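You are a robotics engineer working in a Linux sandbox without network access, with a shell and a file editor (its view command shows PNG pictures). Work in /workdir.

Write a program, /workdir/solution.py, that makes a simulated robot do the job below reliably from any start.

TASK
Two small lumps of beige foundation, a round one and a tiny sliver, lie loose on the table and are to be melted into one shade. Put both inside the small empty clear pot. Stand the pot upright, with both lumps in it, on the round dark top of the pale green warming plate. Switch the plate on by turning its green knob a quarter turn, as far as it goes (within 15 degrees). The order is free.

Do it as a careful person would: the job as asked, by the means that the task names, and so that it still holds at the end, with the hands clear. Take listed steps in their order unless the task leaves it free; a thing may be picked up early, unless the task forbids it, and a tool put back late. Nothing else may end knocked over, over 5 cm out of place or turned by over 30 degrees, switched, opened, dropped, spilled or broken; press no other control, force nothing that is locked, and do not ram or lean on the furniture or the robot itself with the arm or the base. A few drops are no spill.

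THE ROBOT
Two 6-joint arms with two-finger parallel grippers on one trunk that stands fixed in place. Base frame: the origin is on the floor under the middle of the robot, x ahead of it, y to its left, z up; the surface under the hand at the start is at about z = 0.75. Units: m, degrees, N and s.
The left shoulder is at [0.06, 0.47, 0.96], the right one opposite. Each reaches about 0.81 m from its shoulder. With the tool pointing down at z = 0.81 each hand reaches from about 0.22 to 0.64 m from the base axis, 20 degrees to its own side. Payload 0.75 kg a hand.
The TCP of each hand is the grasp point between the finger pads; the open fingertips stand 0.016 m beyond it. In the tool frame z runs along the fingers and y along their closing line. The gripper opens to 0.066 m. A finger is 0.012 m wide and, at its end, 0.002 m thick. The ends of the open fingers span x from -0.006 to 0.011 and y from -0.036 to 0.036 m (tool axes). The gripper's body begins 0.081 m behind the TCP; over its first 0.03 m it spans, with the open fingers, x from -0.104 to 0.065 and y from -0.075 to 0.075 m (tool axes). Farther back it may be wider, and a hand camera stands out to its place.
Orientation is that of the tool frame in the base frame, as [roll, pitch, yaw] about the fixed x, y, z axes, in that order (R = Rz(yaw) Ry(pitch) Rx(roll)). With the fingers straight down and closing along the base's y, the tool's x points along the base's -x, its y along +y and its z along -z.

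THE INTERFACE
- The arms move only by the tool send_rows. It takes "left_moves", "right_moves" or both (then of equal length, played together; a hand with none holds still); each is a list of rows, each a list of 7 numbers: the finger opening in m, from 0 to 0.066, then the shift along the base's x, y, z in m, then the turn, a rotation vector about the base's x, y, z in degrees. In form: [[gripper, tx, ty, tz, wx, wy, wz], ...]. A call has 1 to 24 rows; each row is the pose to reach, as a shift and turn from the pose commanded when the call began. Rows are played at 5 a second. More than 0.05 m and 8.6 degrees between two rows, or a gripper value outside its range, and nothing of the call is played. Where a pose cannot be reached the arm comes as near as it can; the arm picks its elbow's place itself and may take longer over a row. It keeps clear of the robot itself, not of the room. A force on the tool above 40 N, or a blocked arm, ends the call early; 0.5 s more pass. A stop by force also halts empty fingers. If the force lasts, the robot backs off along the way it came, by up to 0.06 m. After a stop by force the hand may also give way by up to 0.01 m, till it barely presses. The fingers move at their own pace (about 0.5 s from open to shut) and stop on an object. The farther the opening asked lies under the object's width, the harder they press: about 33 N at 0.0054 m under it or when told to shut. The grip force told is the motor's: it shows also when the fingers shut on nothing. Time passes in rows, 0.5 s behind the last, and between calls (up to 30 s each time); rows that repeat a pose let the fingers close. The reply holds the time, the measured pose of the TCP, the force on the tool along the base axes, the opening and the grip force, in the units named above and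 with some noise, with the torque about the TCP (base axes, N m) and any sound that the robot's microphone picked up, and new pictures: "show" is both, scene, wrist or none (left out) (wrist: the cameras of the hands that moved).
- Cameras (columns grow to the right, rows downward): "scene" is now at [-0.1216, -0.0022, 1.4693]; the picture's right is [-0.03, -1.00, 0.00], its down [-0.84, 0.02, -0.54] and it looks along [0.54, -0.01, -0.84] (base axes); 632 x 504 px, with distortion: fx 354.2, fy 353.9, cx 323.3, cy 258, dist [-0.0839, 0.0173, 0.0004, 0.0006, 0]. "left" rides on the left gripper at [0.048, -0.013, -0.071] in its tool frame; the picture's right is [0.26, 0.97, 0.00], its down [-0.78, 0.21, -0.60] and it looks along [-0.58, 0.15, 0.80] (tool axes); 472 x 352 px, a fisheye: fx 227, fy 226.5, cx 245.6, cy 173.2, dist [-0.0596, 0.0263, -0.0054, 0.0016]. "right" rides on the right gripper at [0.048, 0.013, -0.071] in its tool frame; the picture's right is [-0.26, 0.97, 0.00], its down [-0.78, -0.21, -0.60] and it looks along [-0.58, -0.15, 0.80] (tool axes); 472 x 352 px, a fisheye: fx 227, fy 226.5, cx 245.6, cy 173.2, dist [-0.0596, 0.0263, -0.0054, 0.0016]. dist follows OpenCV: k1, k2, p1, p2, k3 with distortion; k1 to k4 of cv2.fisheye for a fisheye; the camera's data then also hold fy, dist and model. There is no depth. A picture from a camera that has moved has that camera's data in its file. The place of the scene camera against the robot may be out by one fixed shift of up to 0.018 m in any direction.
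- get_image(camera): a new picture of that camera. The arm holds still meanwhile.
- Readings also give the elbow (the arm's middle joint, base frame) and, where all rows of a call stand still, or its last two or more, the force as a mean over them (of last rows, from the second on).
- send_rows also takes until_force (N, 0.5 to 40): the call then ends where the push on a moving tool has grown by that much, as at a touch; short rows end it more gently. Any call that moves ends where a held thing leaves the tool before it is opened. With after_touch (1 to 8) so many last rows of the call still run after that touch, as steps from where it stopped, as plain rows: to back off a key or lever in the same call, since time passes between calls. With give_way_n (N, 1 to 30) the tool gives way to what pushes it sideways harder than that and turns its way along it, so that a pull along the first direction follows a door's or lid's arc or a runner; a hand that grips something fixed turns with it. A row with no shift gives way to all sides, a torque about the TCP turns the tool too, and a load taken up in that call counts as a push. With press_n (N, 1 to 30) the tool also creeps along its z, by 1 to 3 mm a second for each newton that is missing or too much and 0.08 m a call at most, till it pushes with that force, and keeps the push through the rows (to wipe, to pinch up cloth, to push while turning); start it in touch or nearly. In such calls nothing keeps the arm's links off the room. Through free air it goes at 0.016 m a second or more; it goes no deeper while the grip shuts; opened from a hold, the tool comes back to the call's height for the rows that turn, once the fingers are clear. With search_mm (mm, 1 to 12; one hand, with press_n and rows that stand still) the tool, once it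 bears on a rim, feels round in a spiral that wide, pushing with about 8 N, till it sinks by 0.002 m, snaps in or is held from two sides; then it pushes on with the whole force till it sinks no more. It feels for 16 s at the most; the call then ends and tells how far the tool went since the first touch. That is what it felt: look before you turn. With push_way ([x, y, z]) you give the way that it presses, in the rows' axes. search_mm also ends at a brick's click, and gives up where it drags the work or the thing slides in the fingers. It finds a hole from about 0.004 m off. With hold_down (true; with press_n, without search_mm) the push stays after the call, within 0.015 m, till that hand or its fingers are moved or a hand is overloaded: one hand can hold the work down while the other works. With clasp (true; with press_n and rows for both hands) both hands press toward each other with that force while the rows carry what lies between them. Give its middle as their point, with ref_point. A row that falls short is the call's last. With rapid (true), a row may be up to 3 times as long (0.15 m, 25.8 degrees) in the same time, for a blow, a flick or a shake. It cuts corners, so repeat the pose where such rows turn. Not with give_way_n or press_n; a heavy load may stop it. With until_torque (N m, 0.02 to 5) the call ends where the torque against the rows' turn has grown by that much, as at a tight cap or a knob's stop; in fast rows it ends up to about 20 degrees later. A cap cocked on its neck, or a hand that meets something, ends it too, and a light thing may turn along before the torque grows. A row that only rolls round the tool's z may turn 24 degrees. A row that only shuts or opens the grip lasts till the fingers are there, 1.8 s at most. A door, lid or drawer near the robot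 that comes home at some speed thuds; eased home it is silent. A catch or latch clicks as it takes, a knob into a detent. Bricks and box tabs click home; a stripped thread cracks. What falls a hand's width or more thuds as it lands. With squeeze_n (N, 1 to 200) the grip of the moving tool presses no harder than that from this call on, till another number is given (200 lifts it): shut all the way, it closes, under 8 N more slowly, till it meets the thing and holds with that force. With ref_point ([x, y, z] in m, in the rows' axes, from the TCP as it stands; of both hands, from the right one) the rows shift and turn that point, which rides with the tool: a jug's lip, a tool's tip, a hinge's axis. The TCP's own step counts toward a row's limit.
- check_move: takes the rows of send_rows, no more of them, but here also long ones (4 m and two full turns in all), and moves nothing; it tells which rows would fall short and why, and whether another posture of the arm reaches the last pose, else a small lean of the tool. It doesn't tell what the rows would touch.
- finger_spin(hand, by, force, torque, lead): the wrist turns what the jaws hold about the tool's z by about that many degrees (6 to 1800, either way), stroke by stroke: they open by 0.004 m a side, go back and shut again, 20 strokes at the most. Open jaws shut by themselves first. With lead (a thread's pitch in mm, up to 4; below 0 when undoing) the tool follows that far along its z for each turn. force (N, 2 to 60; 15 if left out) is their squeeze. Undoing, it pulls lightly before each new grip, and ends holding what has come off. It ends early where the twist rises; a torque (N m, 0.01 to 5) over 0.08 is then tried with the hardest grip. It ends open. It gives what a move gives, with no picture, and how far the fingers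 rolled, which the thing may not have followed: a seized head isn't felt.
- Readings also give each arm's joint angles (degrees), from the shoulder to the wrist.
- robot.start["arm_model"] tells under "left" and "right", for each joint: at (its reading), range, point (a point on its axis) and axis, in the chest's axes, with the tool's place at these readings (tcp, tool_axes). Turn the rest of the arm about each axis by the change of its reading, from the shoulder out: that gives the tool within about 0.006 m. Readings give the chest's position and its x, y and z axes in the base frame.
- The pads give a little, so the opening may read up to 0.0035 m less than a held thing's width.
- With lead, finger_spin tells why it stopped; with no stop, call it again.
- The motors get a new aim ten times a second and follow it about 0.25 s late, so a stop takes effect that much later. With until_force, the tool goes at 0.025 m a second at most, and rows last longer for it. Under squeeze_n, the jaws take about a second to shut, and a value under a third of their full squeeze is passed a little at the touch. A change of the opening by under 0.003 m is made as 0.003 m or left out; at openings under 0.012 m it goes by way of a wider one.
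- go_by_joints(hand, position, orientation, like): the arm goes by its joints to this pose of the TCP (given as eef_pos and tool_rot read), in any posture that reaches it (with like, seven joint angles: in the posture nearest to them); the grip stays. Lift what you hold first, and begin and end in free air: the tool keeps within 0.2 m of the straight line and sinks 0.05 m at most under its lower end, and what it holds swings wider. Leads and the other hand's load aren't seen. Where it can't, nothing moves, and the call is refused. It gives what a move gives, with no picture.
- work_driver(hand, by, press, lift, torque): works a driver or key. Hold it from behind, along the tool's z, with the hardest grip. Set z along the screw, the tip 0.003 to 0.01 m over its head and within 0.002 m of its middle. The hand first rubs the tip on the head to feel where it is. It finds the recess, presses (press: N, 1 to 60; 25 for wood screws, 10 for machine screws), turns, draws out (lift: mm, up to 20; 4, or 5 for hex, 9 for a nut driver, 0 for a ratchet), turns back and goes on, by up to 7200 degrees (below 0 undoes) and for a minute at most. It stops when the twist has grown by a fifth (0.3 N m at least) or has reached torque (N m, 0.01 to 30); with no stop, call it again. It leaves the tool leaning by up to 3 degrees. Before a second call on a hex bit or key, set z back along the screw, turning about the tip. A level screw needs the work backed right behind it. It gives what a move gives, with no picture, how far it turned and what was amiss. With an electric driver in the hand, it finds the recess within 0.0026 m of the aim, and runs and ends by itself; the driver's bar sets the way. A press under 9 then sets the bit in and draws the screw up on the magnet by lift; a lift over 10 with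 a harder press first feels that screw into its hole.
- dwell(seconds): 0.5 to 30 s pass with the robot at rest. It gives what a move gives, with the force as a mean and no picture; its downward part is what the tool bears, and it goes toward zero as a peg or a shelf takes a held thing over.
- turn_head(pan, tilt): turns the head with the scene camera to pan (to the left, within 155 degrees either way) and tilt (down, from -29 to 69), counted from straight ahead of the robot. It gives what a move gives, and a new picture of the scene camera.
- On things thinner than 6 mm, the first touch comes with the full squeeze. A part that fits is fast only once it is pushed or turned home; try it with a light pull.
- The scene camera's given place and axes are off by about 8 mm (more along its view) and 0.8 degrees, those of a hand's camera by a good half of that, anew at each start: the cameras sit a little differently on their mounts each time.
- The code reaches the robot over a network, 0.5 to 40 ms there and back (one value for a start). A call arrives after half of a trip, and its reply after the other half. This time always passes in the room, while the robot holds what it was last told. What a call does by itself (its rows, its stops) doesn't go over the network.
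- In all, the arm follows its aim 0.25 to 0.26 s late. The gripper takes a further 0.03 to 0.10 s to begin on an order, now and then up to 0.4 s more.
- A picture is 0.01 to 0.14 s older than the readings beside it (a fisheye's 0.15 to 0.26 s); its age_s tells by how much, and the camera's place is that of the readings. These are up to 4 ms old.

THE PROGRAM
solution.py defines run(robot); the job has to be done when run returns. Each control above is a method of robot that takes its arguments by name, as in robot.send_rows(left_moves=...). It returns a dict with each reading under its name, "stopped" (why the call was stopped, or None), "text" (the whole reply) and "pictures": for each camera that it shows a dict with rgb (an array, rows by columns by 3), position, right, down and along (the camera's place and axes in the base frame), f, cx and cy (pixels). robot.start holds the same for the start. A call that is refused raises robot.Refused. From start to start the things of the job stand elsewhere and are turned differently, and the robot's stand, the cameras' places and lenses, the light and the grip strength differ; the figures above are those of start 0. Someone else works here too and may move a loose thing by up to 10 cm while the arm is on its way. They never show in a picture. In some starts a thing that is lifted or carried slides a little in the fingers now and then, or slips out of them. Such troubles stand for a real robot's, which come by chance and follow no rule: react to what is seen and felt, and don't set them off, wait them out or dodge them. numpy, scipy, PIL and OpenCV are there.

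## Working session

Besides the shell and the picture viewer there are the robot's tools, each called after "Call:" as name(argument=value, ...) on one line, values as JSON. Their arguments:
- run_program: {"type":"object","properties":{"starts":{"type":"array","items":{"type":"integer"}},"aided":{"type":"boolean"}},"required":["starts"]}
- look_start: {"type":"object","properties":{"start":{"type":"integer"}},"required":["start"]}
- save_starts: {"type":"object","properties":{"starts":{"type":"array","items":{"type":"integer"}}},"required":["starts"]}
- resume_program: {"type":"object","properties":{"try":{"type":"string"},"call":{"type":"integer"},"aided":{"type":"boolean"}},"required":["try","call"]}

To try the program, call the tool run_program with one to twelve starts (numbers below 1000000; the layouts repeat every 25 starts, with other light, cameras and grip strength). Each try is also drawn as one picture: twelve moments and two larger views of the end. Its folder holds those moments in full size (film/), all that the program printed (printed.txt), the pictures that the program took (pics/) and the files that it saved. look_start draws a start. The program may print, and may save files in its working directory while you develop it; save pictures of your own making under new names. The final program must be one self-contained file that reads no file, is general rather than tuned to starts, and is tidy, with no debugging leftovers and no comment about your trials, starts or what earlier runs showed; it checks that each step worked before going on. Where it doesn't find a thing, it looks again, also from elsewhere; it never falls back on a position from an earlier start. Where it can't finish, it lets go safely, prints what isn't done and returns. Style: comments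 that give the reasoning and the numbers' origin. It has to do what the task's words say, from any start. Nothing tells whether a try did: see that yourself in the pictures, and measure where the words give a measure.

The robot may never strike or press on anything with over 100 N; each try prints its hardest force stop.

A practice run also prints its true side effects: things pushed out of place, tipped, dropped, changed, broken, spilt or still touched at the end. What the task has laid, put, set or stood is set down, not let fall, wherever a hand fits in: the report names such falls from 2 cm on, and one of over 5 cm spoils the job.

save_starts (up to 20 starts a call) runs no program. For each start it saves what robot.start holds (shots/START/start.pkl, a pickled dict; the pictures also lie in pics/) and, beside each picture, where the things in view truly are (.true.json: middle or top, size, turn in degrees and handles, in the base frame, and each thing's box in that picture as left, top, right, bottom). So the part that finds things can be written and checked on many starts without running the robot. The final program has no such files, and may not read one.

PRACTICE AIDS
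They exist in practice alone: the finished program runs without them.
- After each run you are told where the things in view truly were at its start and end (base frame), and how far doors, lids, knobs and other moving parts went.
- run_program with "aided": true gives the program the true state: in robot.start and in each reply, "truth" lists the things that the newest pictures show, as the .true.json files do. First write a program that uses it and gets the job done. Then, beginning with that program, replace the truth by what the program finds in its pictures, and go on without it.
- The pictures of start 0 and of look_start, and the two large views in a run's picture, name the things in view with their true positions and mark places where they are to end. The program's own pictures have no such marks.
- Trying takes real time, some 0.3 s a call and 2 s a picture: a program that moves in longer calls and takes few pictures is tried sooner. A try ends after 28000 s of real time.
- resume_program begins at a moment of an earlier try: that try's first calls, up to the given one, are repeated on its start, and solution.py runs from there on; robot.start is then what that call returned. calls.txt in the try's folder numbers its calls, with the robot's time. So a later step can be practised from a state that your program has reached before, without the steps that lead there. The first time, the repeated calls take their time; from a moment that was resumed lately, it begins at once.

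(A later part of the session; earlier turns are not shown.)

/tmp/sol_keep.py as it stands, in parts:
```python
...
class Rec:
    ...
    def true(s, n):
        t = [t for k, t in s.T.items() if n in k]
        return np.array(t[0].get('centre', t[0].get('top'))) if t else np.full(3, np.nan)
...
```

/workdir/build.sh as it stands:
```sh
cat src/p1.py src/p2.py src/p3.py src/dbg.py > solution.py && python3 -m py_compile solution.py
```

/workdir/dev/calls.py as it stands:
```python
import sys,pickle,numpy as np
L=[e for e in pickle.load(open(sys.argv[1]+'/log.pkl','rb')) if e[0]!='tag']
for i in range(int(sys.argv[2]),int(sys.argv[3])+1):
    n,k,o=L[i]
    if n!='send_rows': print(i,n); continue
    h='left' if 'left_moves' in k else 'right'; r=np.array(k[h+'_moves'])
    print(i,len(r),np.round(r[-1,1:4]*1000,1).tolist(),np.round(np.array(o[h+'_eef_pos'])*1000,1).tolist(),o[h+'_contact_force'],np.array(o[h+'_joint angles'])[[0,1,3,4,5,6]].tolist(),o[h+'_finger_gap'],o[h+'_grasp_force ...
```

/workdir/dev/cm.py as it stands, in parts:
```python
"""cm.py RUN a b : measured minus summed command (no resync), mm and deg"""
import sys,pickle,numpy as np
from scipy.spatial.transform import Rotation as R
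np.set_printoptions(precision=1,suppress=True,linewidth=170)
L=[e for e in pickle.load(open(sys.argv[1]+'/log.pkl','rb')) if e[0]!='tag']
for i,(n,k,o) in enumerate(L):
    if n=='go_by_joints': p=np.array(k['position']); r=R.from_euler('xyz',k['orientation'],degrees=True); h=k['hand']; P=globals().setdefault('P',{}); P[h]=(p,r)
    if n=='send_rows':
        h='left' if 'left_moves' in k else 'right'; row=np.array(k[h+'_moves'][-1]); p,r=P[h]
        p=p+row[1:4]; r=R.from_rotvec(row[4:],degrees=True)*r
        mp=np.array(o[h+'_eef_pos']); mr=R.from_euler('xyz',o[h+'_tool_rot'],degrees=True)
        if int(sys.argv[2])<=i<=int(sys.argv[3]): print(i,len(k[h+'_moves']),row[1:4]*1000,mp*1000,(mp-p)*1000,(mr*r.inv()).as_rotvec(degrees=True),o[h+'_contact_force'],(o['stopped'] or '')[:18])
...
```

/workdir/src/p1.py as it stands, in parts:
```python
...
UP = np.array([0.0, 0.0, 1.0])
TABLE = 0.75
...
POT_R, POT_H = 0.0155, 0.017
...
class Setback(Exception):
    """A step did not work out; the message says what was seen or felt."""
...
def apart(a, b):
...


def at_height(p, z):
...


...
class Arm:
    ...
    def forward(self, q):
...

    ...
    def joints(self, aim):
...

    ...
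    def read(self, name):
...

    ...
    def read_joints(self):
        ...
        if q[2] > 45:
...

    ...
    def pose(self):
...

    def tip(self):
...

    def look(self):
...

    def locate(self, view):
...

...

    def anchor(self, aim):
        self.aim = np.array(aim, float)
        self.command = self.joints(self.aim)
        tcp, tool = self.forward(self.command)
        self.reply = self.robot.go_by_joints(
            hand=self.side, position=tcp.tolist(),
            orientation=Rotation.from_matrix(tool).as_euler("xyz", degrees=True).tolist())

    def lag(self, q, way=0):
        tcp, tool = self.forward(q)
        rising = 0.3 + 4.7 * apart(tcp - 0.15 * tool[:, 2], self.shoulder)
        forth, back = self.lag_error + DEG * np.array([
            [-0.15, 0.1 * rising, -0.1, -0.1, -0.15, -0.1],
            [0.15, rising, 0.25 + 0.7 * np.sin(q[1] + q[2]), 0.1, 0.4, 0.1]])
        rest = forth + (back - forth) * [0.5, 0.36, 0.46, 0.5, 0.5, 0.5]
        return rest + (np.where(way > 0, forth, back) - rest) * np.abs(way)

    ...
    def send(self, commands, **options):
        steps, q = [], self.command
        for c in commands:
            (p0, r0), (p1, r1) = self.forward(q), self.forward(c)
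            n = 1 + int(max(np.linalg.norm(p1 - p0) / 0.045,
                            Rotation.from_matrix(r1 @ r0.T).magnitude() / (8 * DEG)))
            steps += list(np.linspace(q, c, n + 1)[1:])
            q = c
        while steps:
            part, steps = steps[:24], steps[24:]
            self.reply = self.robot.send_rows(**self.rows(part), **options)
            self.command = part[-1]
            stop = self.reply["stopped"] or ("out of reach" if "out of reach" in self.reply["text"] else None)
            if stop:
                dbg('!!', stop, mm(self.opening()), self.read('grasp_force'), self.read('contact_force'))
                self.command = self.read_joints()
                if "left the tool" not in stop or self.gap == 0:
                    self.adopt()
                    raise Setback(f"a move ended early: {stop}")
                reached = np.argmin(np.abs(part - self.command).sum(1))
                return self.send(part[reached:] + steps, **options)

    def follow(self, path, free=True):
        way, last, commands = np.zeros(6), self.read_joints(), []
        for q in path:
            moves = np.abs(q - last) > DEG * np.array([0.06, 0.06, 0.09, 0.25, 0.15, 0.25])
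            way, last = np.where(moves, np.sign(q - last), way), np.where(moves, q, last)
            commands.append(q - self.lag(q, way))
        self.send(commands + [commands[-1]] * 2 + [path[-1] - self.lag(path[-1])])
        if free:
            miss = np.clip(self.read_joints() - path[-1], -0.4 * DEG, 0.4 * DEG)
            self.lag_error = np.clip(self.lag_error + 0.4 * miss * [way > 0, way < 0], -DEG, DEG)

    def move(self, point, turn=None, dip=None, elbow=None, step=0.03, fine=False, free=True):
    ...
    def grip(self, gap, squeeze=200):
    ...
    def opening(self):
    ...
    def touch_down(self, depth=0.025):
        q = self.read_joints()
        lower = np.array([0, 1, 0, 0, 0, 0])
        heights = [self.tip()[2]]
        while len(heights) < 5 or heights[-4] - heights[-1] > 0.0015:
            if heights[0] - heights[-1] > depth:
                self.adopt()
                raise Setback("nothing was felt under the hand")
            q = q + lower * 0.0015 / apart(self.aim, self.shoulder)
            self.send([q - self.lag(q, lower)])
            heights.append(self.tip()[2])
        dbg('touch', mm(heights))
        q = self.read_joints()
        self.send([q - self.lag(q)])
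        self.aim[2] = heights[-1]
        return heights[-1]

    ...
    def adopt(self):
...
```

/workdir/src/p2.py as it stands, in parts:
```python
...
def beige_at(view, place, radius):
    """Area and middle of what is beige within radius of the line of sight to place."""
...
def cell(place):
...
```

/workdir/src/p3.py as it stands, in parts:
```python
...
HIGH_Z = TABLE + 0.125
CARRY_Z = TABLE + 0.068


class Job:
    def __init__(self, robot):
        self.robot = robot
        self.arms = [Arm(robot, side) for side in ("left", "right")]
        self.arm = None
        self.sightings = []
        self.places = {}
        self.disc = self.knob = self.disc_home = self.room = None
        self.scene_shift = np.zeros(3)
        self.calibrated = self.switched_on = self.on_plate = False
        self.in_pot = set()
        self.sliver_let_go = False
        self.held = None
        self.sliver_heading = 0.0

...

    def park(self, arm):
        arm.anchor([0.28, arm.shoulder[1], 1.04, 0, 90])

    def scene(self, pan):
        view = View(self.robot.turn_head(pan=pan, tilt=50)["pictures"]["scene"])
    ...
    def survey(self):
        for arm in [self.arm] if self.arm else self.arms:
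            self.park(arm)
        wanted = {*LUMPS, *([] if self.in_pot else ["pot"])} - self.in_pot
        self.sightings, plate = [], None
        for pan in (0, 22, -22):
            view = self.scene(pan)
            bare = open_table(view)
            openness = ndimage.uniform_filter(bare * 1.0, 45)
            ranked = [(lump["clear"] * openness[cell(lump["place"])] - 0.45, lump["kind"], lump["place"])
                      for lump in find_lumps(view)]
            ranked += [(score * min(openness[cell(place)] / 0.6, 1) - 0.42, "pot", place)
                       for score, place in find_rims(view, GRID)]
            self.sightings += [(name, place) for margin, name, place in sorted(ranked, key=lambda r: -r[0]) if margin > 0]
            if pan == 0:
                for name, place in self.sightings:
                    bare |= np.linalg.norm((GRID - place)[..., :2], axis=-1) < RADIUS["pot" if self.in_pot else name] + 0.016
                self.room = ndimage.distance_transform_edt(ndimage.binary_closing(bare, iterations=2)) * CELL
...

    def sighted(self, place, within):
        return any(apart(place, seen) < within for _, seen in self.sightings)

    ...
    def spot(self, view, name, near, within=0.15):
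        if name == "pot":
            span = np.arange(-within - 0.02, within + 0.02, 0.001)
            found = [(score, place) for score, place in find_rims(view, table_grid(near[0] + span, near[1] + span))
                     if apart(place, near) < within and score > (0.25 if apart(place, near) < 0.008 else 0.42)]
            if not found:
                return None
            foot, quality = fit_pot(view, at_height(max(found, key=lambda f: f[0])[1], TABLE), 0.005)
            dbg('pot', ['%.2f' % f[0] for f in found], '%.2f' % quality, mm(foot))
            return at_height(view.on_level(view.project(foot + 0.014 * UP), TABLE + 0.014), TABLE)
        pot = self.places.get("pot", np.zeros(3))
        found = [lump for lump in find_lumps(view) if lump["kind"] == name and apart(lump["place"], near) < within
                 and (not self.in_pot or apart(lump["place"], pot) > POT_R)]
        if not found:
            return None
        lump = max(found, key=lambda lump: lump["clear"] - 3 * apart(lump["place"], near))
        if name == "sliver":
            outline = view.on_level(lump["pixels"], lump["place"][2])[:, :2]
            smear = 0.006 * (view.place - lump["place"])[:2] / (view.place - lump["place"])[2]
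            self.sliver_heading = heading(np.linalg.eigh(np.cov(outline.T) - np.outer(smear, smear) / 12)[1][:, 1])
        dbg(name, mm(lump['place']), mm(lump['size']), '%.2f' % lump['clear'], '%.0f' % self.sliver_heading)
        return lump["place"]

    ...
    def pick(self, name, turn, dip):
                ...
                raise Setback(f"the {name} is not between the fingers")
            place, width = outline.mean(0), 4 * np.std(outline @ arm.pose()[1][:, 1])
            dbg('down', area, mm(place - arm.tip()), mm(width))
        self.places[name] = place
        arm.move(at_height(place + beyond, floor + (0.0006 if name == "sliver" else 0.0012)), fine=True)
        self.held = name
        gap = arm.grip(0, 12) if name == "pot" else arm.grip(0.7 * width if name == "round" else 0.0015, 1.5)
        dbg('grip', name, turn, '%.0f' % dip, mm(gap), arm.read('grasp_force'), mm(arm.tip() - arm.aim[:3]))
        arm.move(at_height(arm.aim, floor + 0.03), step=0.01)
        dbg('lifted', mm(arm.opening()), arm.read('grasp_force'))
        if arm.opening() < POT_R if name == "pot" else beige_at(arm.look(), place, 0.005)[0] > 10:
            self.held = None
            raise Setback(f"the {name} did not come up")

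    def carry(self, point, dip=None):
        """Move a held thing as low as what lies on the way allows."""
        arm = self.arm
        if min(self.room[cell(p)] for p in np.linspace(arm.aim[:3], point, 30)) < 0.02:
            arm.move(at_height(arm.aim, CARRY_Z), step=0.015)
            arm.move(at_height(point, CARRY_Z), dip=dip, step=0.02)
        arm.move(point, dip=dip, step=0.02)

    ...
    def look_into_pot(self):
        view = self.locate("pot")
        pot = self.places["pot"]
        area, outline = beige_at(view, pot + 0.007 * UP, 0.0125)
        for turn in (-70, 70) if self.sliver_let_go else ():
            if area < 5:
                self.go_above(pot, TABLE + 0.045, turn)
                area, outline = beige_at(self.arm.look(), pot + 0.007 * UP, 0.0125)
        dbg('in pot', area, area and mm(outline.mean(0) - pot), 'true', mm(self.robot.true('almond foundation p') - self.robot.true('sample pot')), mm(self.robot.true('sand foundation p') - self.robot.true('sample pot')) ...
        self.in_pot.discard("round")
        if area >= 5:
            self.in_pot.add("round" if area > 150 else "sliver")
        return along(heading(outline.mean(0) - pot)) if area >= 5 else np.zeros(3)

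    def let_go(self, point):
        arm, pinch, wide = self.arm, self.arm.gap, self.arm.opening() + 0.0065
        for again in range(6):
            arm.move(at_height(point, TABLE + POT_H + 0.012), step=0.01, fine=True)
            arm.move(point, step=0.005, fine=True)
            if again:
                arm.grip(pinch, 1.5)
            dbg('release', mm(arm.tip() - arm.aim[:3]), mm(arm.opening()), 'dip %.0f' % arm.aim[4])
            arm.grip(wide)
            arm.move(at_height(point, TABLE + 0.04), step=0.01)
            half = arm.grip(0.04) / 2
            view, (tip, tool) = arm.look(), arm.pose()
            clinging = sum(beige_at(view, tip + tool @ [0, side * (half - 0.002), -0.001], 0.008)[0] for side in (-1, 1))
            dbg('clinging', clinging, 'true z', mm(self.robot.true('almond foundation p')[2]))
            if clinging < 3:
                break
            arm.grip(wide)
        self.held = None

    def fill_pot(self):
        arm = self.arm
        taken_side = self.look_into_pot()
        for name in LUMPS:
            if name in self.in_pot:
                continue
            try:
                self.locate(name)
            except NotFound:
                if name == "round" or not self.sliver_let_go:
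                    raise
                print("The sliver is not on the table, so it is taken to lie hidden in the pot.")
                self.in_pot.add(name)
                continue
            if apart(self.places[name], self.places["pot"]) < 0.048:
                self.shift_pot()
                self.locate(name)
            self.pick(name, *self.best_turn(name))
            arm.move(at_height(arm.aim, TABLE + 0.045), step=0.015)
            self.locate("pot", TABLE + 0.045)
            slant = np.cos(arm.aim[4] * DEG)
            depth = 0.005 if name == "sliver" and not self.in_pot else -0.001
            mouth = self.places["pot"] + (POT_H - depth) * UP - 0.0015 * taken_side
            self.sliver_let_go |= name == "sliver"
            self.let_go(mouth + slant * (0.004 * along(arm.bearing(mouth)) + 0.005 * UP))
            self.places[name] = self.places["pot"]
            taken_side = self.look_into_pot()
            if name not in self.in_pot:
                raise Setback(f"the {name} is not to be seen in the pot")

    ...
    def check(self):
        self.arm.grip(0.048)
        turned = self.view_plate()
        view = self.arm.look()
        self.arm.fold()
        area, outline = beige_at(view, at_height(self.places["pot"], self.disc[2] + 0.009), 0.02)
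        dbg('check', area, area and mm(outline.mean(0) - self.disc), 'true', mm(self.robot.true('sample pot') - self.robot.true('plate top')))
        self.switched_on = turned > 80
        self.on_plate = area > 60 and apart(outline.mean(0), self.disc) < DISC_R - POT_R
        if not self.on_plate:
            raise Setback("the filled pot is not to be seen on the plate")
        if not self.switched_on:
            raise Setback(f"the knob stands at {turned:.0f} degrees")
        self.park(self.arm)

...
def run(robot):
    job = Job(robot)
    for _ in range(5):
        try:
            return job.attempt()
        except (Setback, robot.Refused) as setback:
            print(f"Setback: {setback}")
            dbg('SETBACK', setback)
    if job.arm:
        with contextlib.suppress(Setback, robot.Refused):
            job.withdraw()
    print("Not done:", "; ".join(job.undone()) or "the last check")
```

```bash
cd /workdir && python3 dev/cm.py runs/022_start5 104 136 | cut -c1-130; python3 dev/calls.py runs/022_start5 126 130 | cut -c1-100
```

```text
104 8 [ 0.1  0.4 29.6] [276.9 104.9 796.7] [-2.2  3.9 -8.3] [ 0.9  0.7 -0.1] [1.7, -3.7, -0.2] 
106 7 [-0.1  0.4 15.1] [277.4 104.4 803.2] [ -1.6   3.  -16.9] [ 0.8  0.4 -0.1] [-1.0, -0.3, 4.9] stopped in row 2 (
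107 7 [ 1.9 -3.  16.9] [277.9 102.  812.6] [-1.4  0.6 -7.5] [ 0.3  0.4 -0. ] [-0.8, -0.4, -0.1] 
108 16 [  21.  -130.1    3.8] [300.2 -25.3 811.2] [ -0.1   3.4 -12.7] [1.1 1.3 0.1] [1.8, -2.7, 1.2] 
110 8 [ -7.1  13.6 -16.2] [292.2 -12.8 795.2] [ -1.1   2.3 -12.5] [ 1.   1.3 -0.1] [3.5, -4.9, -0.4] 
111 4 [-0.3  0.1  0.1] [291.3 -12.7 796. ] [ -1.7   2.3 -11.8] [ 1.   1.1 -0.1] [-3.6, 7.3, -0.7] 
112 4 [-0.   0.3 -0.2] [291.  -11.2 795. ] [ -2.    3.6 -12.7] [ 1.1  1.4 -0.1] [-6.6, 12.0, -0.8] 
113 9 [ -0.1  -0.2 -17. ] [290.6 -11.1 777.8] [ -2.3   3.8 -12.9] [ 1.2  1.4 -0.1] [-6.6, 12.5, -0.6] 
114 3 [0. 0. 0.] [290.4 -11.  777.6] [ -2.5   3.9 -13.1] [ 1.2  1.5 -0.1] [2.8, -7.5, -0.2] 
115 8 [ 0.   0.6 28.1] [291.7 -14.8 808.6] [ -1.2  -0.5 -10.2] [ 0.7  0.9 -0.2] [0.0, -1.4, -0.2] 
116 3 [0. 0. 0.] [291.6 -14.6 808.5] [ -1.3  -0.3 -10.3] [ 0.7  0.9 -0.2] [-0.1, 0.1, 0.1] 
118 7 [ 0.   1.1 45. ] [294.3 -12.2 852.2] [  1.3   1.  -11.5] [0.8 1.1 0.1] [6.8, -14.3, 2.2] 
119 6 [  5.5 -13.2   0.3] [296.4 -24.9 850.7] [ -2.1   1.5 -13.3] [ 1.3  1.2 -0.2] [0.0, -1.7, 1.2] 
121 17 [-10.1  13.2 -40.2] [287.7 -11.5 810.6] [ -0.7   1.6 -13.2] [ 2.   1.1 -0.3] [3.7, -7.0, -0.8] 
123 24 [ 9.3  1.7 13.2] [295.5  -7.4 813.2] [ -2.2   4.  -23.8] [ 1.8  1.1 -0.3] [11.5, -23.5, -3.2] 
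124 5 [ -2.6   1.5 -12.7] [294.7  -7.2 813.7] [ -0.4   2.8 -10.6] [0.7 0.2 0.2] [-4.3, 9.7, -1.6] 
126 3 [0. 0. 0.] [294.4  -6.9 813.9] [ -0.7   3.1 -10.4] [0.8 0.4 0.2] [-6.0, 11.5, -2.1] 
127 8 [-0.   1.5 79.9] [295.6  -9.  893.4] [  0.5  -0.5 -10.9] [ 0.5  0.4 -0. ] [4.7, -9.1, 2.2] 
130 24 [  20.7 -501.9 -194. ] [296.9 -21.8 852.4] [ -1.6   4.2 -11.9] [1.4 0.6 0.1] [1.6, -3.5, 1.6] 
132 17 [-10.1  13.1 -41. ] [285.5  -7.9 807.9] [ -2.9   5.  -15.4] [ 1.8  0.5 -0.2] [-7.0, 14.9, -1.6] 
134 24 [ 8.6  1.  12.4] [294.   -5.7 809.7] [ -3.    6.2 -26. ] [ 2.6  1.1 -0.3] [11.0, -23.7, -4.4] 
135 5 [ -1.5   2.  -11.7] [293.8  -5.3 809.9] [ -1.7   4.6 -14.1] [1.3 0.7 0.1] [5.0, -9.3, 0.6] 
126 3 [0.0, 0.0, 0.0] [294.4, -6.9, 813.9] [-6.0, 11.5, -2.1] [64.6, 46.4, 65.2, -2.3, 70.1, 69.8] 0
127 8 [-0.0, 1.5, 79.9] [295.6, -9.0, 893.4] [4.7, -9.1, 2.2] [64.5, 41.4, 58.7, -2.0, 81.3, 69.3] 0
128 go_by_joints
129 turn_head
130 24 [20.7, -501.9, -194.0] [296.9, -21.8, 852.4] [1.6, -3.5, 1.6] [65.0, 45.0, 60.1, -2.1, 74.4, 
```

```bash
cd /workdir && ls runs/023_start5; cat runs/023_start5/dbg.txt | head -40; cat runs/023_start5/printed.txt | head -30; tail -15 runs/023_start5/calls.txt | cut -c1-150
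```

```text
calls.txt
film
film.png
pics
printed.txt
solution.py
held (array([ 0., -1.,  5.]), array([ 5., 10.,  5.]), 0.767)
open (array([ 0., -2.,  5.]), array([9., 6., 1.]), 0.766)
up (array([-1., -1.,  6.]), array([10.,  6.,  1.]), 0.768)
up (array([-2.,  2.,  7.]), array([10.,  6.,  1.]), 0.768)
up (array([-2.,  2., 17.]), array([10.,  6.,  2.]), 0.779)
dwell (array([-1.,  1., 19.]), array([9., 6., 2.]), 0.781)
wide (array([16.,  1., 12.]), array([8., 9., 6.]), 0.775)
112 183.5 s send_rows
113 185.8 s send_rows
114 185.8 s get_image
115 187.4 s send_rows
116 187.4 s get_image
117 188.3 s send_rows
118 188.3 s get_image
119 189.3 s send_rows
120 189.3 s get_image
121 190.2 s send_rows
122 190.2 s get_image
123 193.7 s dwell
124 193.7 s get_image
125 195.9 s send_rows
126 195.9 s get_imagecat: runs/023_start5/dbg.txt: No such file or directory
```

```bash
cd /workdir && cat > src/x1.py <<'E'

def dbg(*a): print(*a)
def mm(x): return np.round(np.array(x, float) * 1000, 1)
def run(robot):
    import pickle
    side='right'
    start=robot.start
    print([k for k in start])
    if 'arm_model' not in start: return
    arm=Arm(robot,side)
    arm.gap=0.0015
    q=arm.read_joints()
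    print(mm(arm.read('eef_pos')), arm.read('grasp_force'))
    arm.command=q-arm.lag(q)
    tcp,tool=arm.forward(arm.command)
    arm.reply=robot.go_by_joints(hand=side,position=tcp.tolist(),orientation=Rotation.from_matrix(tool).as_euler('xyz',degrees=True).tolist(),like=arm.read('joint angles').tolist())
    print(arm.reply['text'])
    print(mm(tcp),mm(arm.read('eef_pos')), arm.read('grasp_force'))
    arm.grip(0.0015,1.5)
    print(mm(arm.read('eef_pos')), arm.read('grasp_force'),arm.opening())
    arm.adopt()
    arm.move(arm.aim[:3]+0.03*UP,step=0.01)
    print(mm(arm.read('eef_pos')), mm(arm.tip()-arm.aim[:3]), arm.read('grasp_force'),arm.opening())
    arm.look()
E
cat src/p1.py src/p2.py src/x1.py > solution.py
```

```text
(no output)
```

Call:
resume_program(try="022_start4", call=97, aided=true)

```text
start 4: the program ran to its end; ended at 161 s after 4 calls; force stops 0; side effects: piece is still touched; picture: runs/024_start4/film.png
truly, at the start (base frame, m): almond foundation piece middle [0.297, -0.084, 0.753]; sample pot middle [0.432, -0.062, 0.758], turned 28.0 degrees; sand foundation piece middle [0.254, -0.154, 0.756]; warming plate top [0.662, -0.199, 0.774], turned -108.0 degrees; warming plate knob middle [0.591, -0.21, 0.779], turned to 0.0 degrees (shut 0.0, open 90.0); green cosmetic spatula middle [0.334, -0.358, 0.756], turned -39.0 degrees; metal tamper middle [0.491, -0.251, 0.775], turned -135.0 degrees; palette lid middle [0.417, -0.488, 0.762], turned to -0.0 degrees (shut 0.0, open 175.0); black makeup palette middle [0.417, -0.488, 0.756], turned -134.0 degrees; sand cream pan middle [0.452, -0.484, 0.756], turned -135.0 degrees; cocoa cream pan middle [0.473, -0.503, 0.756], turned -135.0 degrees; sand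 foundation middle [0.308, -0.559, 0.797], slid to -0.0 (shut 0.0, open 0.015); amber cream pan middle [0.454, -0.525, 0.756], turned -135.0 degrees; sand foundation stick middle [0.308, -0.559, 0.784], turned 45.0 degrees; honey cream pan middle [0.433, -0.544, 0.756], turned -135.0 degrees; small lip brush middle [0.499, -0.159, 0.754], turned 48.0 degrees
truly, at the end (base frame, m): sample pot middle [0.432, -0.062, 0.758], turned 28.0 degrees; sand foundation piece middle [0.254, -0.154, 0.756]; warming plate top [0.662, -0.197, 0.774], turned -111.0 degrees; warming plate knob middle [0.591, -0.205, 0.779], turned to 90.0 degrees (shut 0.0, open 90.0); foundation brush middle [0.486, -0.129, 0.757], turned 43.0 degrees; green cosmetic spatula middle [0.334, -0.358, 0.756], turned -39.0 degrees; warming plate middle [0.65, -0.192, 0.762], turned -111.0 degrees; palette lid middle [0.417, -0.488, 0.762], turned to -0.0 degrees (shut 0.0, open 175.0); black makeup palette middle [0.417, -0.488, 0.756], turned -134.0 degrees; sand cream pan middle [0.452, -0.484, 0.756], turned -135.0 degrees
truly, parts that move: warming plate knob turns from 0 (shut) to 90 (open) degrees: 0 at the start, 0 to 90 on the way, 90 at the end; palette lid turns from 0 (shut) to 175 (open) degrees: -0 at the start, -0 to -0 on the way, -0 at the end; sand foundation slides from 0 (shut) to 15 (open) mm: -0 at the start, -0 to -0 on the way, -0 at the end; almond foundation slides from 0 (shut) to 15 (open) mm: -0 at the start, -0 to -0 on the way, -0 at the end; honey foundation slides from 0 (shut) to 15 (open) mm: -0 at the start, -0 to -0 on the way, -0 at the end; toffee foundation slides from 0 (shut) to 15 (open) mm: -0 at the start, -0 to -0 on the way, -0 at the end; top organiser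 drawer slides from 0 (shut) to 90 (open) mm: 0 at the start, 0 to 0 on the way, 0 at the end; middle organiser drawer slides from 0 (shut) to 90 (open) mm: 0 at the start, 0 to 0 on the way, 0 at the end
['stopped', 'text', 'clock', 'left_eef_pos', 'left_tool_rot', 'left_contact_force', 'left_mean force', 'left_moment', 'left_finger_gap', 'left_grasp_force', 'left_joint angles', 'left_elbow', 'right_eef_pos', 'right_tool_rot', 'right_contact_force', 'right_mean force', 'right_moment', 'right_finger_gap', 'right_grasp_force', 'right_joint angles', 'right_elbow', "right joints allow a turn about the tool's z of", 'chest position', 'chest axes', 'head pan, tilt', 'stopped in row 3 (right hand)', 'truth', 'pictures', 'arm_model']
[298.9 -86.7 764.6] 26.9
clock: 157.2
left_eef_pos: [0.2836, 0.4699, 1.0532]
left_tool_rot: [-180.0, -0.6, -179.8]
left_contact_force: [-0.1, 0.6, 0.3]
left_moment: [0.03, 0.0, 0.03]
left_finger_gap: 0.0659
left_grasp_force: 0.0
left_joint angles: [0.0, -25.2, 0.0, 116.0, 0.0, 89.9, 0.1]
left_elbow: [-0.0141, 0.4699, 1.257]
right_eef_pos: [0.2994, -0.086, 0.7649]
right_tool_rot: [178.7, -1.8, -50.6]
right_contact_force: [-2.3, -2.9, 0.6]
right_moment: [0.1, -0.12, 0.02]
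right_finger_gap: 0.0022
right_grasp_force: 0.7
right_joint angles: [58.6, 38.0, 0.0, 92.7, -1.7, 51.2, -69.7]
right_elbow: [0.181, -0.2719, 1.16]
chest position: [0.0001, 0.0001, 0.96]
chest axes: [[1.0, 0.0, 0.0], [0.0, 1.0, 0.0], [0.0, 0.0, 1.0]]
head pan, tilt: [0.0, 50.1]
[302.3 -81.6 774. ] [299.4 -86.  764.9] 0.7
[299.5 -86.  765.1] 0.1 0.0021
[299.1 -85.7 794.7] [-0.1  0.5 -0.4] 1.7 0.0013
```

```bash
cd /workdir && cp -r src src_old2 && python3 - <<'E'
import re
p=open('src/p1.py').read()
old=p[p.index("    def anchor(self, aim):"):p.index("    def lag(self, q, way=0):")]
new='''    def anchor(self, command, **options):
        self.command = command
        tcp, tool = self.forward(command)
        self.reply = self.robot.go_by_joints(
            hand=self.side, position=tcp.tolist(),
            orientation=Rotation.from_matrix(tool).as_euler("xyz", degrees=True).tolist(), **options)

    def park(self):
        self.aim = np.array([0.28, self.shoulder[1], 1.04, 0, 90])
        self.anchor(self.joints(self.aim))

'''
p=p.replace(old,new)
old=p[p.index("                self.command = self.read_joints()\n"):p.index("    def follow(")]
new='''                q = self.read_joints()
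                self.anchor(q - self.lag(q), like=self.read("joint angles").tolist())
                if "left the tool" not in stop or self.gap == 0:
                    self.adopt()
                    raise Setback(f"a move ended early: {stop}")
                reached = np.argmin(np.abs(part - self.command).sum(1))
                steps = part[reached:] + steps

'''
p=p.replace(old,new)
open('src/p1.py','w').write(p)

p=open('src/p3.py').read()
p=p.replace('''    def park(self, arm):
        arm.anchor([0.28, arm.shoulder[1], 1.04, 0, 90])

''','')
p=p.replace("self.park(arm)","arm.park()").replace("self.park(self.arm)","self.arm.park()")
p=p.replace('''CARRY_Z = TABLE + 0.068
''','''CARRY_Z = TABLE + 0.068
LOW_Z = TABLE + 0.046
IN_FINGERS = {"sliver": 2, "round": 60}
''')
p=p.replace('''        self.sliver_let_go = False
''','''        self.handled = set()
''')
p=p.replace('''openness[cell(lump["place"])] - 0.45, lump["kind"], lump["place"])''','''openness[cell(lump["place"])] - 0.45, self.identify(lump), lump["place"])''')
p=p.replace('''    def sighted(self, place, within):''','''    def identify(self, lump):
        """Which of the two lumps this is."""
        if "sliver" in self.handled - self.in_pot and "round" not in self.handled - self.in_pot:
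            return "round" if apart(lump["place"], self.places["round"]) < 0.012 else "sliver"
        return lump["kind"]

    def sighted(self, place, within):''')
p=p.replace('''if lump["kind"] == name and apart(lump["place"], near) < within''','''if self.identify(lump) == name and apart(lump["place"], near) < within''')
old=p[p.index("        arm.move(at_height(arm.aim, floor + 0.03), step=0.01)"):p.index("    def carry(")]
new='''        if name == "sliver" and gap > 0.009:
            self.held, self.places["round"] = None, self.places.pop("sliver")
            raise Setback("what was taken for the sliver is as thick as the round lump")
        self.handled.add(name)
        arm.move(at_height(arm.aim, floor + 0.03 if name == "pot" else LOW_Z), step=0.01)
        dbg('lifted', mm(arm.opening()), arm.read('grasp_force'))
        if name == "pot":
            came_up = arm.opening() > POT_R
        else:
            view = arm.look()
            came_up = self.in_fingers(view) or name == "sliver" and beige_at(view, place, 0.007)[0] < 10
        if not came_up:
            self.held = None
            raise Setback(f"the {name} did not come up")

    def in_fingers(self, view):
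        """Whether the held lump shows at either fingertip."""
        tip, tool = self.arm.pose()
        half = max(self.arm.opening() / 2 - 0.002, 0)
        area = max(beige_at(view, tip + tool @ [0, side * half, -0.002], 0.007)[0] for side in (-1, 1))
        dbg('in fingers', self.held, area, 'gap', mm(self.arm.opening()), 'true z', mm(self.robot.true('almond foundation p' if self.held == 'sliver' else 'sand foundation p')[2]))
        return area >= IN_FINGERS[self.held]

'''
p=p.replace(old,new)
p=p.replace('''(-70, 70) if self.sliver_let_go else ()''','''(-70, 70) if "sliver" in self.handled else ()''')
p=p.replace('''self.in_pot.add("round" if area > 150 else "sliver")''','''self.in_pot.add("round" if area > 150 and "round" in self.handled else "sliver")''')
old=p[p.index("        for again in range(6):"):p.index("    def fill_pot(")]
new='''        for again in range(10):
            arm.move(at_height(point, TABLE + POT_H + 0.012), step=0.01, fine=True)
            arm.move(point, step=0.005, fine=True)
            if again:
                arm.grip(pinch, 1.5)
            dbg('release', mm(arm.tip() - arm.aim[:3]), mm(arm.opening()), 'dip %.0f' % arm.aim[4])
            arm.grip(wide)
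            arm.move(at_height(point, LOW_Z), step=0.01)
            if not self.in_fingers(arm.look()):
                arm.grip(0.04)
                if not self.in_fingers(arm.look()):
                    break
                arm.grip(wide)
        self.held = None

'''
p=p.replace(old,new)
p=p.replace('''if name == "round" or not self.sliver_let_go:''','''if name == "round" or name not in self.handled:''')
p=p.replace('''            arm.move(at_height(arm.aim, TABLE + 0.045), step=0.015)
            self.locate("pot", TABLE + 0.045)
''','''            self.locate("pot", LOW_Z)
''')
p=p.replace('''            self.sliver_let_go |= name == "sliver"
''','')
p=p.replace("for _ in range(5):\n        try:","for _ in range(8):\n        try:")
open('src/p3.py','w').write(p)
E
sh build.sh; grep -n "sliver_let_go\|anchor" src/p*.py
```

```text
src/p1.py:198:    def anchor(self, command, **options):
src/p1.py:207:        self.anchor(self.joints(self.aim))
src/p1.py:243:                self.anchor(q - self.lag(q), like=self.read("joint angles").tolist())
```

Call:
run_program(starts=[1,8,2,13,14,16], aided=true)

```text
start 1: the program ran to its end; ended at 277 s after 195 calls; force stops 0; side effects: none; picture: runs/025_start1/film.png
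truly, at the start (base frame, m): almond foundation piece middle [0.269, 0.1, 0.753]; sample pot middle [0.255, 0.152, 0.758], turned -94.0 degrees; sand foundation piece middle [0.289, 0.02, 0.756]; warming plate top [0.657, 0.249, 0.774], turned -58.0 degrees; warming plate knob middle [0.619, 0.188, 0.779], turned to 0.0 degrees (shut 0.0, open 90.0); foundation brush middle [0.435, 0.203, 0.757], turned 88.0 degrees; green cosmetic spatula middle [0.489, -0.067, 0.756], turned 6.0 degrees; small lip brush middle [0.466, 0.19, 0.754], turned 93.0 degrees; warming plate middle [0.646, 0.242, 0.762], turned -58.0 degrees; palette lid middle [0.64, -0.1, 0.762], turned to -0.0 degrees (shut 0.0, open 175.0); black makeup palette middle [0.64, -0.1, 0.756], turned -89.0 degrees; sand cream pan middle [0.662, -0.073, 0.756], turned -90.0 degrees; white work board middle [0.57, -0.245, 0.751], turned -88.0 degrees; sand foundation stick middle [0.613, -0.228, 0.784], turned 90.0 degrees
truly, at the end (base frame, m): sample pot middle [0.661, 0.242, 0.783], turned -78.0 degrees; sand foundation piece middle [0.663, 0.238, 0.785]; warming plate top [0.659, 0.244, 0.774], turned -59.0 degrees; warming plate knob middle [0.621, 0.184, 0.779], turned to 90.0 degrees (shut 0.0, open 90.0); foundation brush middle [0.435, 0.203, 0.757], turned 88.0 degrees; small lip brush middle [0.466, 0.19, 0.754], turned 93.0 degrees; cocoa foundation stick middle [0.63, -0.456, 0.784], turned 90.0 degrees; chestnut foundation stick middle [0.626, -0.415, 0.784], turned 90.0 degrees; amber foundation stick middle [0.623, -0.379, 0.784], turned 90.0 degrees
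truly, parts that move: warming plate knob turns from 0 (shut) to 90 (open) degrees: 0 at the start, 0 to 90 on the way, 90 at the end; palette lid turns from 0 (shut) to 175 (open) degrees: -0 at the start, -0 to -0 on the way, -0 at the end; sand foundation slides from 0 (shut) to 15 (open) mm: -0 at the start, -0 to -0 on the way, -0 at the end; top organiser drawer slides from 0 (shut) to 90 (open) mm: 0 at the start, 0 to 0 on the way, 0 at the end; middle organiser drawer slides from 0 (shut) to 90 (open) mm: 0 at the start, 0 to 0 on the way, 0 at the end; bottom organiser drawer slides from 0 (shut) to 90 (open) mm: 0 at the start, 0 to 0 on the way, 0 at the end

start 8: the program ran to its end; ended at 546 s after 396 calls; force stops 0; side effects: none; picture: runs/025_start8/film.png
truly, at the start (base frame, m): almond foundation piece middle [0.319, 0.05, 0.753]; sample pot middle [0.277, -0.033, 0.758], turned 175.0 degrees; sand foundation piece middle [0.339, -0.03, 0.756]; warming plate top [0.659, 0.196, 0.774], turned -61.0 degrees; warming plate knob middle [0.618, 0.137, 0.779], turned to 0.0 degrees (shut 0.0, open 90.0); foundation brush middle [0.485, 0.153, 0.757], turned 88.0 degrees; small lip brush middle [0.515, 0.141, 0.754], turned 93.0 degrees; metal tamper middle [0.575, 0.07, 0.775], turned -90.0 degrees; warming plate middle [0.647, 0.189, 0.762], turned -61.0 degrees; green cosmetic spatula middle [0.539, -0.117, 0.756], turned 6.0 degrees
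truly, at the end (base frame, m): almond foundation piece middle [0.663, 0.192, 0.782]; sample pot middle [0.656, 0.19, 0.783], turned -142.0 degrees; sand foundation piece middle [0.652, 0.187, 0.783]; warming plate top [0.659, 0.189, 0.774], turned -65.0 degrees; warming plate knob middle [0.614, 0.133, 0.779], turned to 90.0 degrees (shut 0.0, open 90.0)
truly, parts that move: warming plate knob turns from 0 (shut) to 90 (open) degrees: 0 at the start, 0 to 90 on the way, 90 at the end; palette lid turns from 0 (shut) to 175 (open) degrees: -0 at the start, -0 to -0 on the way, -0 at the end; top organiser drawer slides from 0 (shut) to 90 (open) mm: 0 at the start, 0 to 0 on the way, 0 at the end; middle organiser drawer slides from 0 (shut) to 90 (open) mm: 0 at the start, 0 to 0 on the way, 0 at the end; bottom organiser drawer slides from 0 (shut) to 90 (open) mm: 0 at the start, 0 to 0 on the way, 0 at the end
Setback: the pot is not to be found
Setback: the pot is not to be found
Setback: the pot is not to be found
Setback: the pot is not to be found

start 2: the program ran to its end; ended at 373 s after 247 calls; force stops 0; side effects: none; picture: runs/025_start2/film.png
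truly, at the start (base frame, m): almond foundation piece middle [0.269, 0.05, 0.753]; sample pot middle [0.318, 0.127, 0.758], turned 134.0 degrees; sand foundation piece middle [0.288, -0.03, 0.756]; warming plate top [0.769, 0.179, 0.774], turned -170.0 degrees; warming plate knob middle [0.726, 0.236, 0.779], turned to 0.0 degrees (shut 0.0, open 90.0); green cosmetic spatula middle [0.489, -0.117, 0.756], turned 6.0 degrees; metal tamper middle [0.525, 0.07, 0.775], turned -90.0 degrees; foundation brush middle [0.435, 0.153, 0.757], turned 88.0 degrees; small lip brush middle [0.466, 0.14, 0.754], turned 93.0 degrees
truly, at the end (base frame, m): almond foundation piece middle [0.745, 0.182, 0.78]; sample pot middle [0.749, 0.187, 0.783], turned 164.0 degrees; sand foundation piece middle [0.748, 0.19, 0.784]; warming plate top [0.753, 0.186, 0.774], turned -172.0 degrees; warming plate knob middle [0.712, 0.244, 0.779], turned to 90.0 degrees (shut 0.0, open 90.0); amber foundation stick middle [0.622, -0.429, 0.784], turned 90.0 degrees; honey foundation middle [0.62, -0.36, 0.797], slid to -0.0 (shut 0.0, open 0.015); chestnut foundation stick middle [0.626, -0.465, 0.784], turned 90.0 degrees; toffee foundation stick middle [0.617, -0.394, 0.784], turned 90.0 degrees; cocoa foundation stick middle [0.63, -0.506, 0.784], turned 90.0 degrees; honey foundation stick middle [0.62, -0.36, 0.784], turned 90.0 degrees
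truly, parts that move: warming plate knob turns from 0 (shut) to 90 (open) degrees: 0 at the start, 0 to 90 on the way, 90 at the end; palette lid turns from 0 (shut) to 175 (open) degrees: -0 at the start, -0 to -0 on the way, -0 at the end; sand foundation slides from 0 (shut) to 15 (open) mm: -0 at the start, -0 to -0 on the way, -0 at the end; sand stick twist base turns from 0 (shut) to 900 (open) degrees: -0 at the start, -0 to -0 on the way, -0 at the end; top organiser drawer slides from 0 (shut) to 90 (open) mm: 0 at the start, 0 to 0 on the way, 0 at the end; middle organiser drawer slides from 0 (shut) to 90 (open) mm: 0 at the start, 0 to 0 on the way, 0 at the end; bottom organiser drawer slides from 0 (shut) to 90 (open) mm: 0 at the start, 0 to 0 on the way, 0 at the end; honey foundation slides from 0 (shut) to 15 (open) mm: -0 at the start, -0 to -0 on the way, -0 at the end

start 13: the program ran to its end; ended at 305 s after 217 calls; force stops 0; side effects: none; picture: runs/025_start13/film.png
truly, at the start (base frame, m): almond foundation piece middle [0.269, 0.15, 0.753]; sample pot middle [0.383, 0.228, 0.758], turned 61.0 degrees; sand foundation piece middle [0.289, 0.07, 0.756]; warming plate top [0.604, 0.334, 0.774], turned -69.0 degrees; warming plate knob middle [0.556, 0.281, 0.779], turned to 0.0 degrees (shut 0.0, open 90.0); green cosmetic spatula middle [0.489, -0.017, 0.756], turned 6.0 degrees; metal tamper middle [0.525, 0.17, 0.775], turned -90.0 degrees; foundation brush middle [0.435, 0.253, 0.757], turned 88.0 degrees; small lip brush middle [0.465, 0.241, 0.754], turned 93.0 degrees; warming plate middle [0.591, 0.329, 0.762], turned -69.0 degrees; white work board middle [0.57, -0.195, 0.751], turned -88.0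 degrees; palette lid middle [0.64, -0.05, 0.762], turned to -0.0 degrees (shut 0.0, open 175.0); black makeup palette middle [0.64, -0.05, 0.756], turned -89.0 degrees; sand foundation stick middle [0.613, -0.177, 0.784], turned 90.0 degrees; sand cream pan middle [0.662, -0.023, 0.756], turned -90.0 degrees; almond foundation stick middle [0.616, -0.22, 0.784], turned 90.0 degrees
truly, at the end (base frame, m): sample pot middle [0.601, 0.332, 0.783], turned 83.0 degrees; sand foundation piece middle [0.604, 0.334, 0.784]; warming plate top [0.605, 0.332, 0.774], turned -68.0 degrees; warming plate knob middle [0.558, 0.278, 0.779], turned to 90.0 degrees (shut 0.0, open 90.0); foundation brush middle [0.435, 0.253, 0.757], turned 88.0 degrees; small lip brush middle [0.465, 0.241, 0.754], turned 93.0 degrees; cocoa foundation stick middle [0.63, -0.406, 0.784], turned 90.0 degrees; black hand towel middle [0.582, -0.618, 0.757], its own corners [[0.452, -0.454, 0.755], [0.453, -0.761, 0.755], [0.461, -0.757, 0.76], [0.463, -0.452, 0.76]], 53% lying open; amber foundation middle [0.623, -0.329, 0.797], slid to -0.0 (shut 0.0, open 0.015)
truly, parts that move: warming plate knob turns from 0 (shut) to 90 (open) degrees: 0 at the start, 0 to 90 on the way, 90 at the end; palette lid turns from 0 (shut) to 175 (open) degrees: -0 at the start, -0 to -0 on the way, -0 at the end; sand foundation slides from 0 (shut) to 15 (open) mm: -0 at the start, -0 to -0 on the way, -0 at the end; top organiser drawer slides from 0 (shut) to 90 (open) mm: 0 at the start, 0 to 0 on the way, 0 at the end; middle organiser drawer slides from 0 (shut) to 90 (open) mm: 0 at the start, 0 to 0 on the way, 0 at the end; bottom organiser drawer slides from 0 (shut) to 90 (open) mm: 0 at the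 start, 0 to 0 on the way, 0 at the end; amber foundation slides from 0 (shut) to 15 (open) mm: -0 at the start, -0 to -0 on the way, -0 at the end

start 14: the program ran to its end; ended at 285 s after 199 calls; force stops 0; side effects: none; picture: runs/025_start14/film.png
truly, at the start (base frame, m): sample pot middle [0.285, 0.199, 0.758], turned 172.0 degrees; sand foundation piece middle [0.339, 0.07, 0.756]; warming plate top [0.706, 0.251, 0.774], turned -103.0 degrees; warming plate knob middle [0.637, 0.234, 0.779], turned to 0.0 degrees (shut 0.0, open 90.0); green cosmetic spatula middle [0.539, -0.017, 0.756], turned 6.0 degrees; foundation brush middle [0.485, 0.253, 0.757], turned 88.0 degrees; metal tamper middle [0.575, 0.17, 0.775], turned -90.0 degrees; small lip brush middle [0.516, 0.24, 0.754], turned 93.0 degrees; white work board middle [0.62, -0.195, 0.751], turned -88.0 degrees
truly, at the end (base frame, m): sample pot middle [0.705, 0.245, 0.783], turned -156.0 degrees; sand foundation piece middle [0.708, 0.242, 0.784]; warming plate top [0.706, 0.249, 0.774], turned -105.0 degrees; warming plate knob middle [0.636, 0.234, 0.779], turned to 90.0 degrees (shut 0.0, open 90.0); foundation brush middle [0.485, 0.253, 0.757], turned 88.0 degrees; small lip brush middle [0.516, 0.24, 0.754], turned 93.0 degrees
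truly, parts that move: warming plate knob turns from 0 (shut) to 90 (open) degrees: 0 at the start, 0 to 90 on the way, 90 at the end; palette lid turns from 0 (shut) to 175 (open) degrees: -0 at the start, -0 to -0 on the way, -0 at the end; sand foundation slides from 0 (shut) to 15 (open) mm: -0 at the start, -0 to -0 on the way, -0 at the end; top organiser drawer slides from 0 (shut) to 90 (open) mm: 0 at the start, 0 to 0 on the way, 0 at the end; middle organiser drawer slides from 0 (shut) to 90 (open) mm: 0 at the start, 0 to 0 on the way, 0 at the end; bottom organiser drawer slides from 0 (shut) to 90 (open) mm: 0 at the start, 0 to 0 on the way, 0 at the end

start 16: the program ran to its end; ended at 339 s after 229 calls; force stops 0; side effects: none; picture: runs/025_start16/film.png
truly, at the start (base frame, m): almond foundation piece middle [0.269, 0.1, 0.753]; sample pot middle [0.388, 0.052, 0.758], turned -162.0 degrees; sand foundation piece middle [0.289, 0.02, 0.756]; warming plate top [0.713, 0.237, 0.774], turned -86.0 degrees; warming plate knob middle [0.652, 0.2, 0.779], turned to 0.0 degrees (shut 0.0, open 90.0); foundation brush middle [0.435, 0.203, 0.757], turned 88.0 degrees; small lip brush middle [0.466, 0.19, 0.754], turned 93.0 degrees; metal tamper middle [0.525, 0.12, 0.775], turned -90.0 degrees; green cosmetic spatula middle [0.489, -0.067, 0.756], turned 6.0 degrees; warming plate middle [0.7, 0.236, 0.762], turned -86.0 degrees
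truly, at the end (base frame, m): sample pot middle [0.708, 0.23, 0.783], turned -131.0 degrees; sand foundation piece middle [0.705, 0.232, 0.784]; warming plate top [0.71, 0.235, 0.774], turned -89.0 degrees; warming plate knob middle [0.647, 0.202, 0.779], turned to 89.9 degrees (shut 0.0, open 90.0); foundation brush middle [0.435, 0.203, 0.757], turned 88.0 degrees; small lip brush middle [0.466, 0.19, 0.754], turned 93.0 degrees; cocoa foundation stick middle [0.63, -0.456, 0.784], turned 90.0 degrees; chestnut foundation stick middle [0.626, -0.415, 0.784], turned 90.0 degrees; amber foundation stick middle [0.623, -0.379, 0.784], turned 90.0 degrees
truly, parts that move: warming plate knob turns from 0 (shut) to 90 (open) degrees: 0 at the start, 0 to 89.9 on the way, 89.9 at the end; cocoa foundation slides from 0 (shut) to 15 (open) mm: -0 at the start, -0 to -0 on the way, -0 at the end; chestnut foundation slides from 0 (shut) to 15 (open) mm: -0 at the start, -0 to -0 on the way, -0 at the end; amber foundation slides from 0 (shut) to 15 (open) mm: -0 at the start, -0 to -0 on the way, -0 at the end; toffee foundation slides from 0 (shut) to 15 (open) mm: -0 at the start, -0 to -0 on the way, -0 at the end; palette lid turns from 0 (shut) to 175 (open) degrees: -0 at the start, -0 to -0 on the way, -0 at the end; sand foundation slides from 0 (shut) to 15 (open) mm: -0 at the start, -0 to -0 on the way, -0 at the end; sand stick twist base turns from 0 (shut) to 900 (open) degrees: -0 at the start, -0 to -0 on the way, -0 at the end
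```

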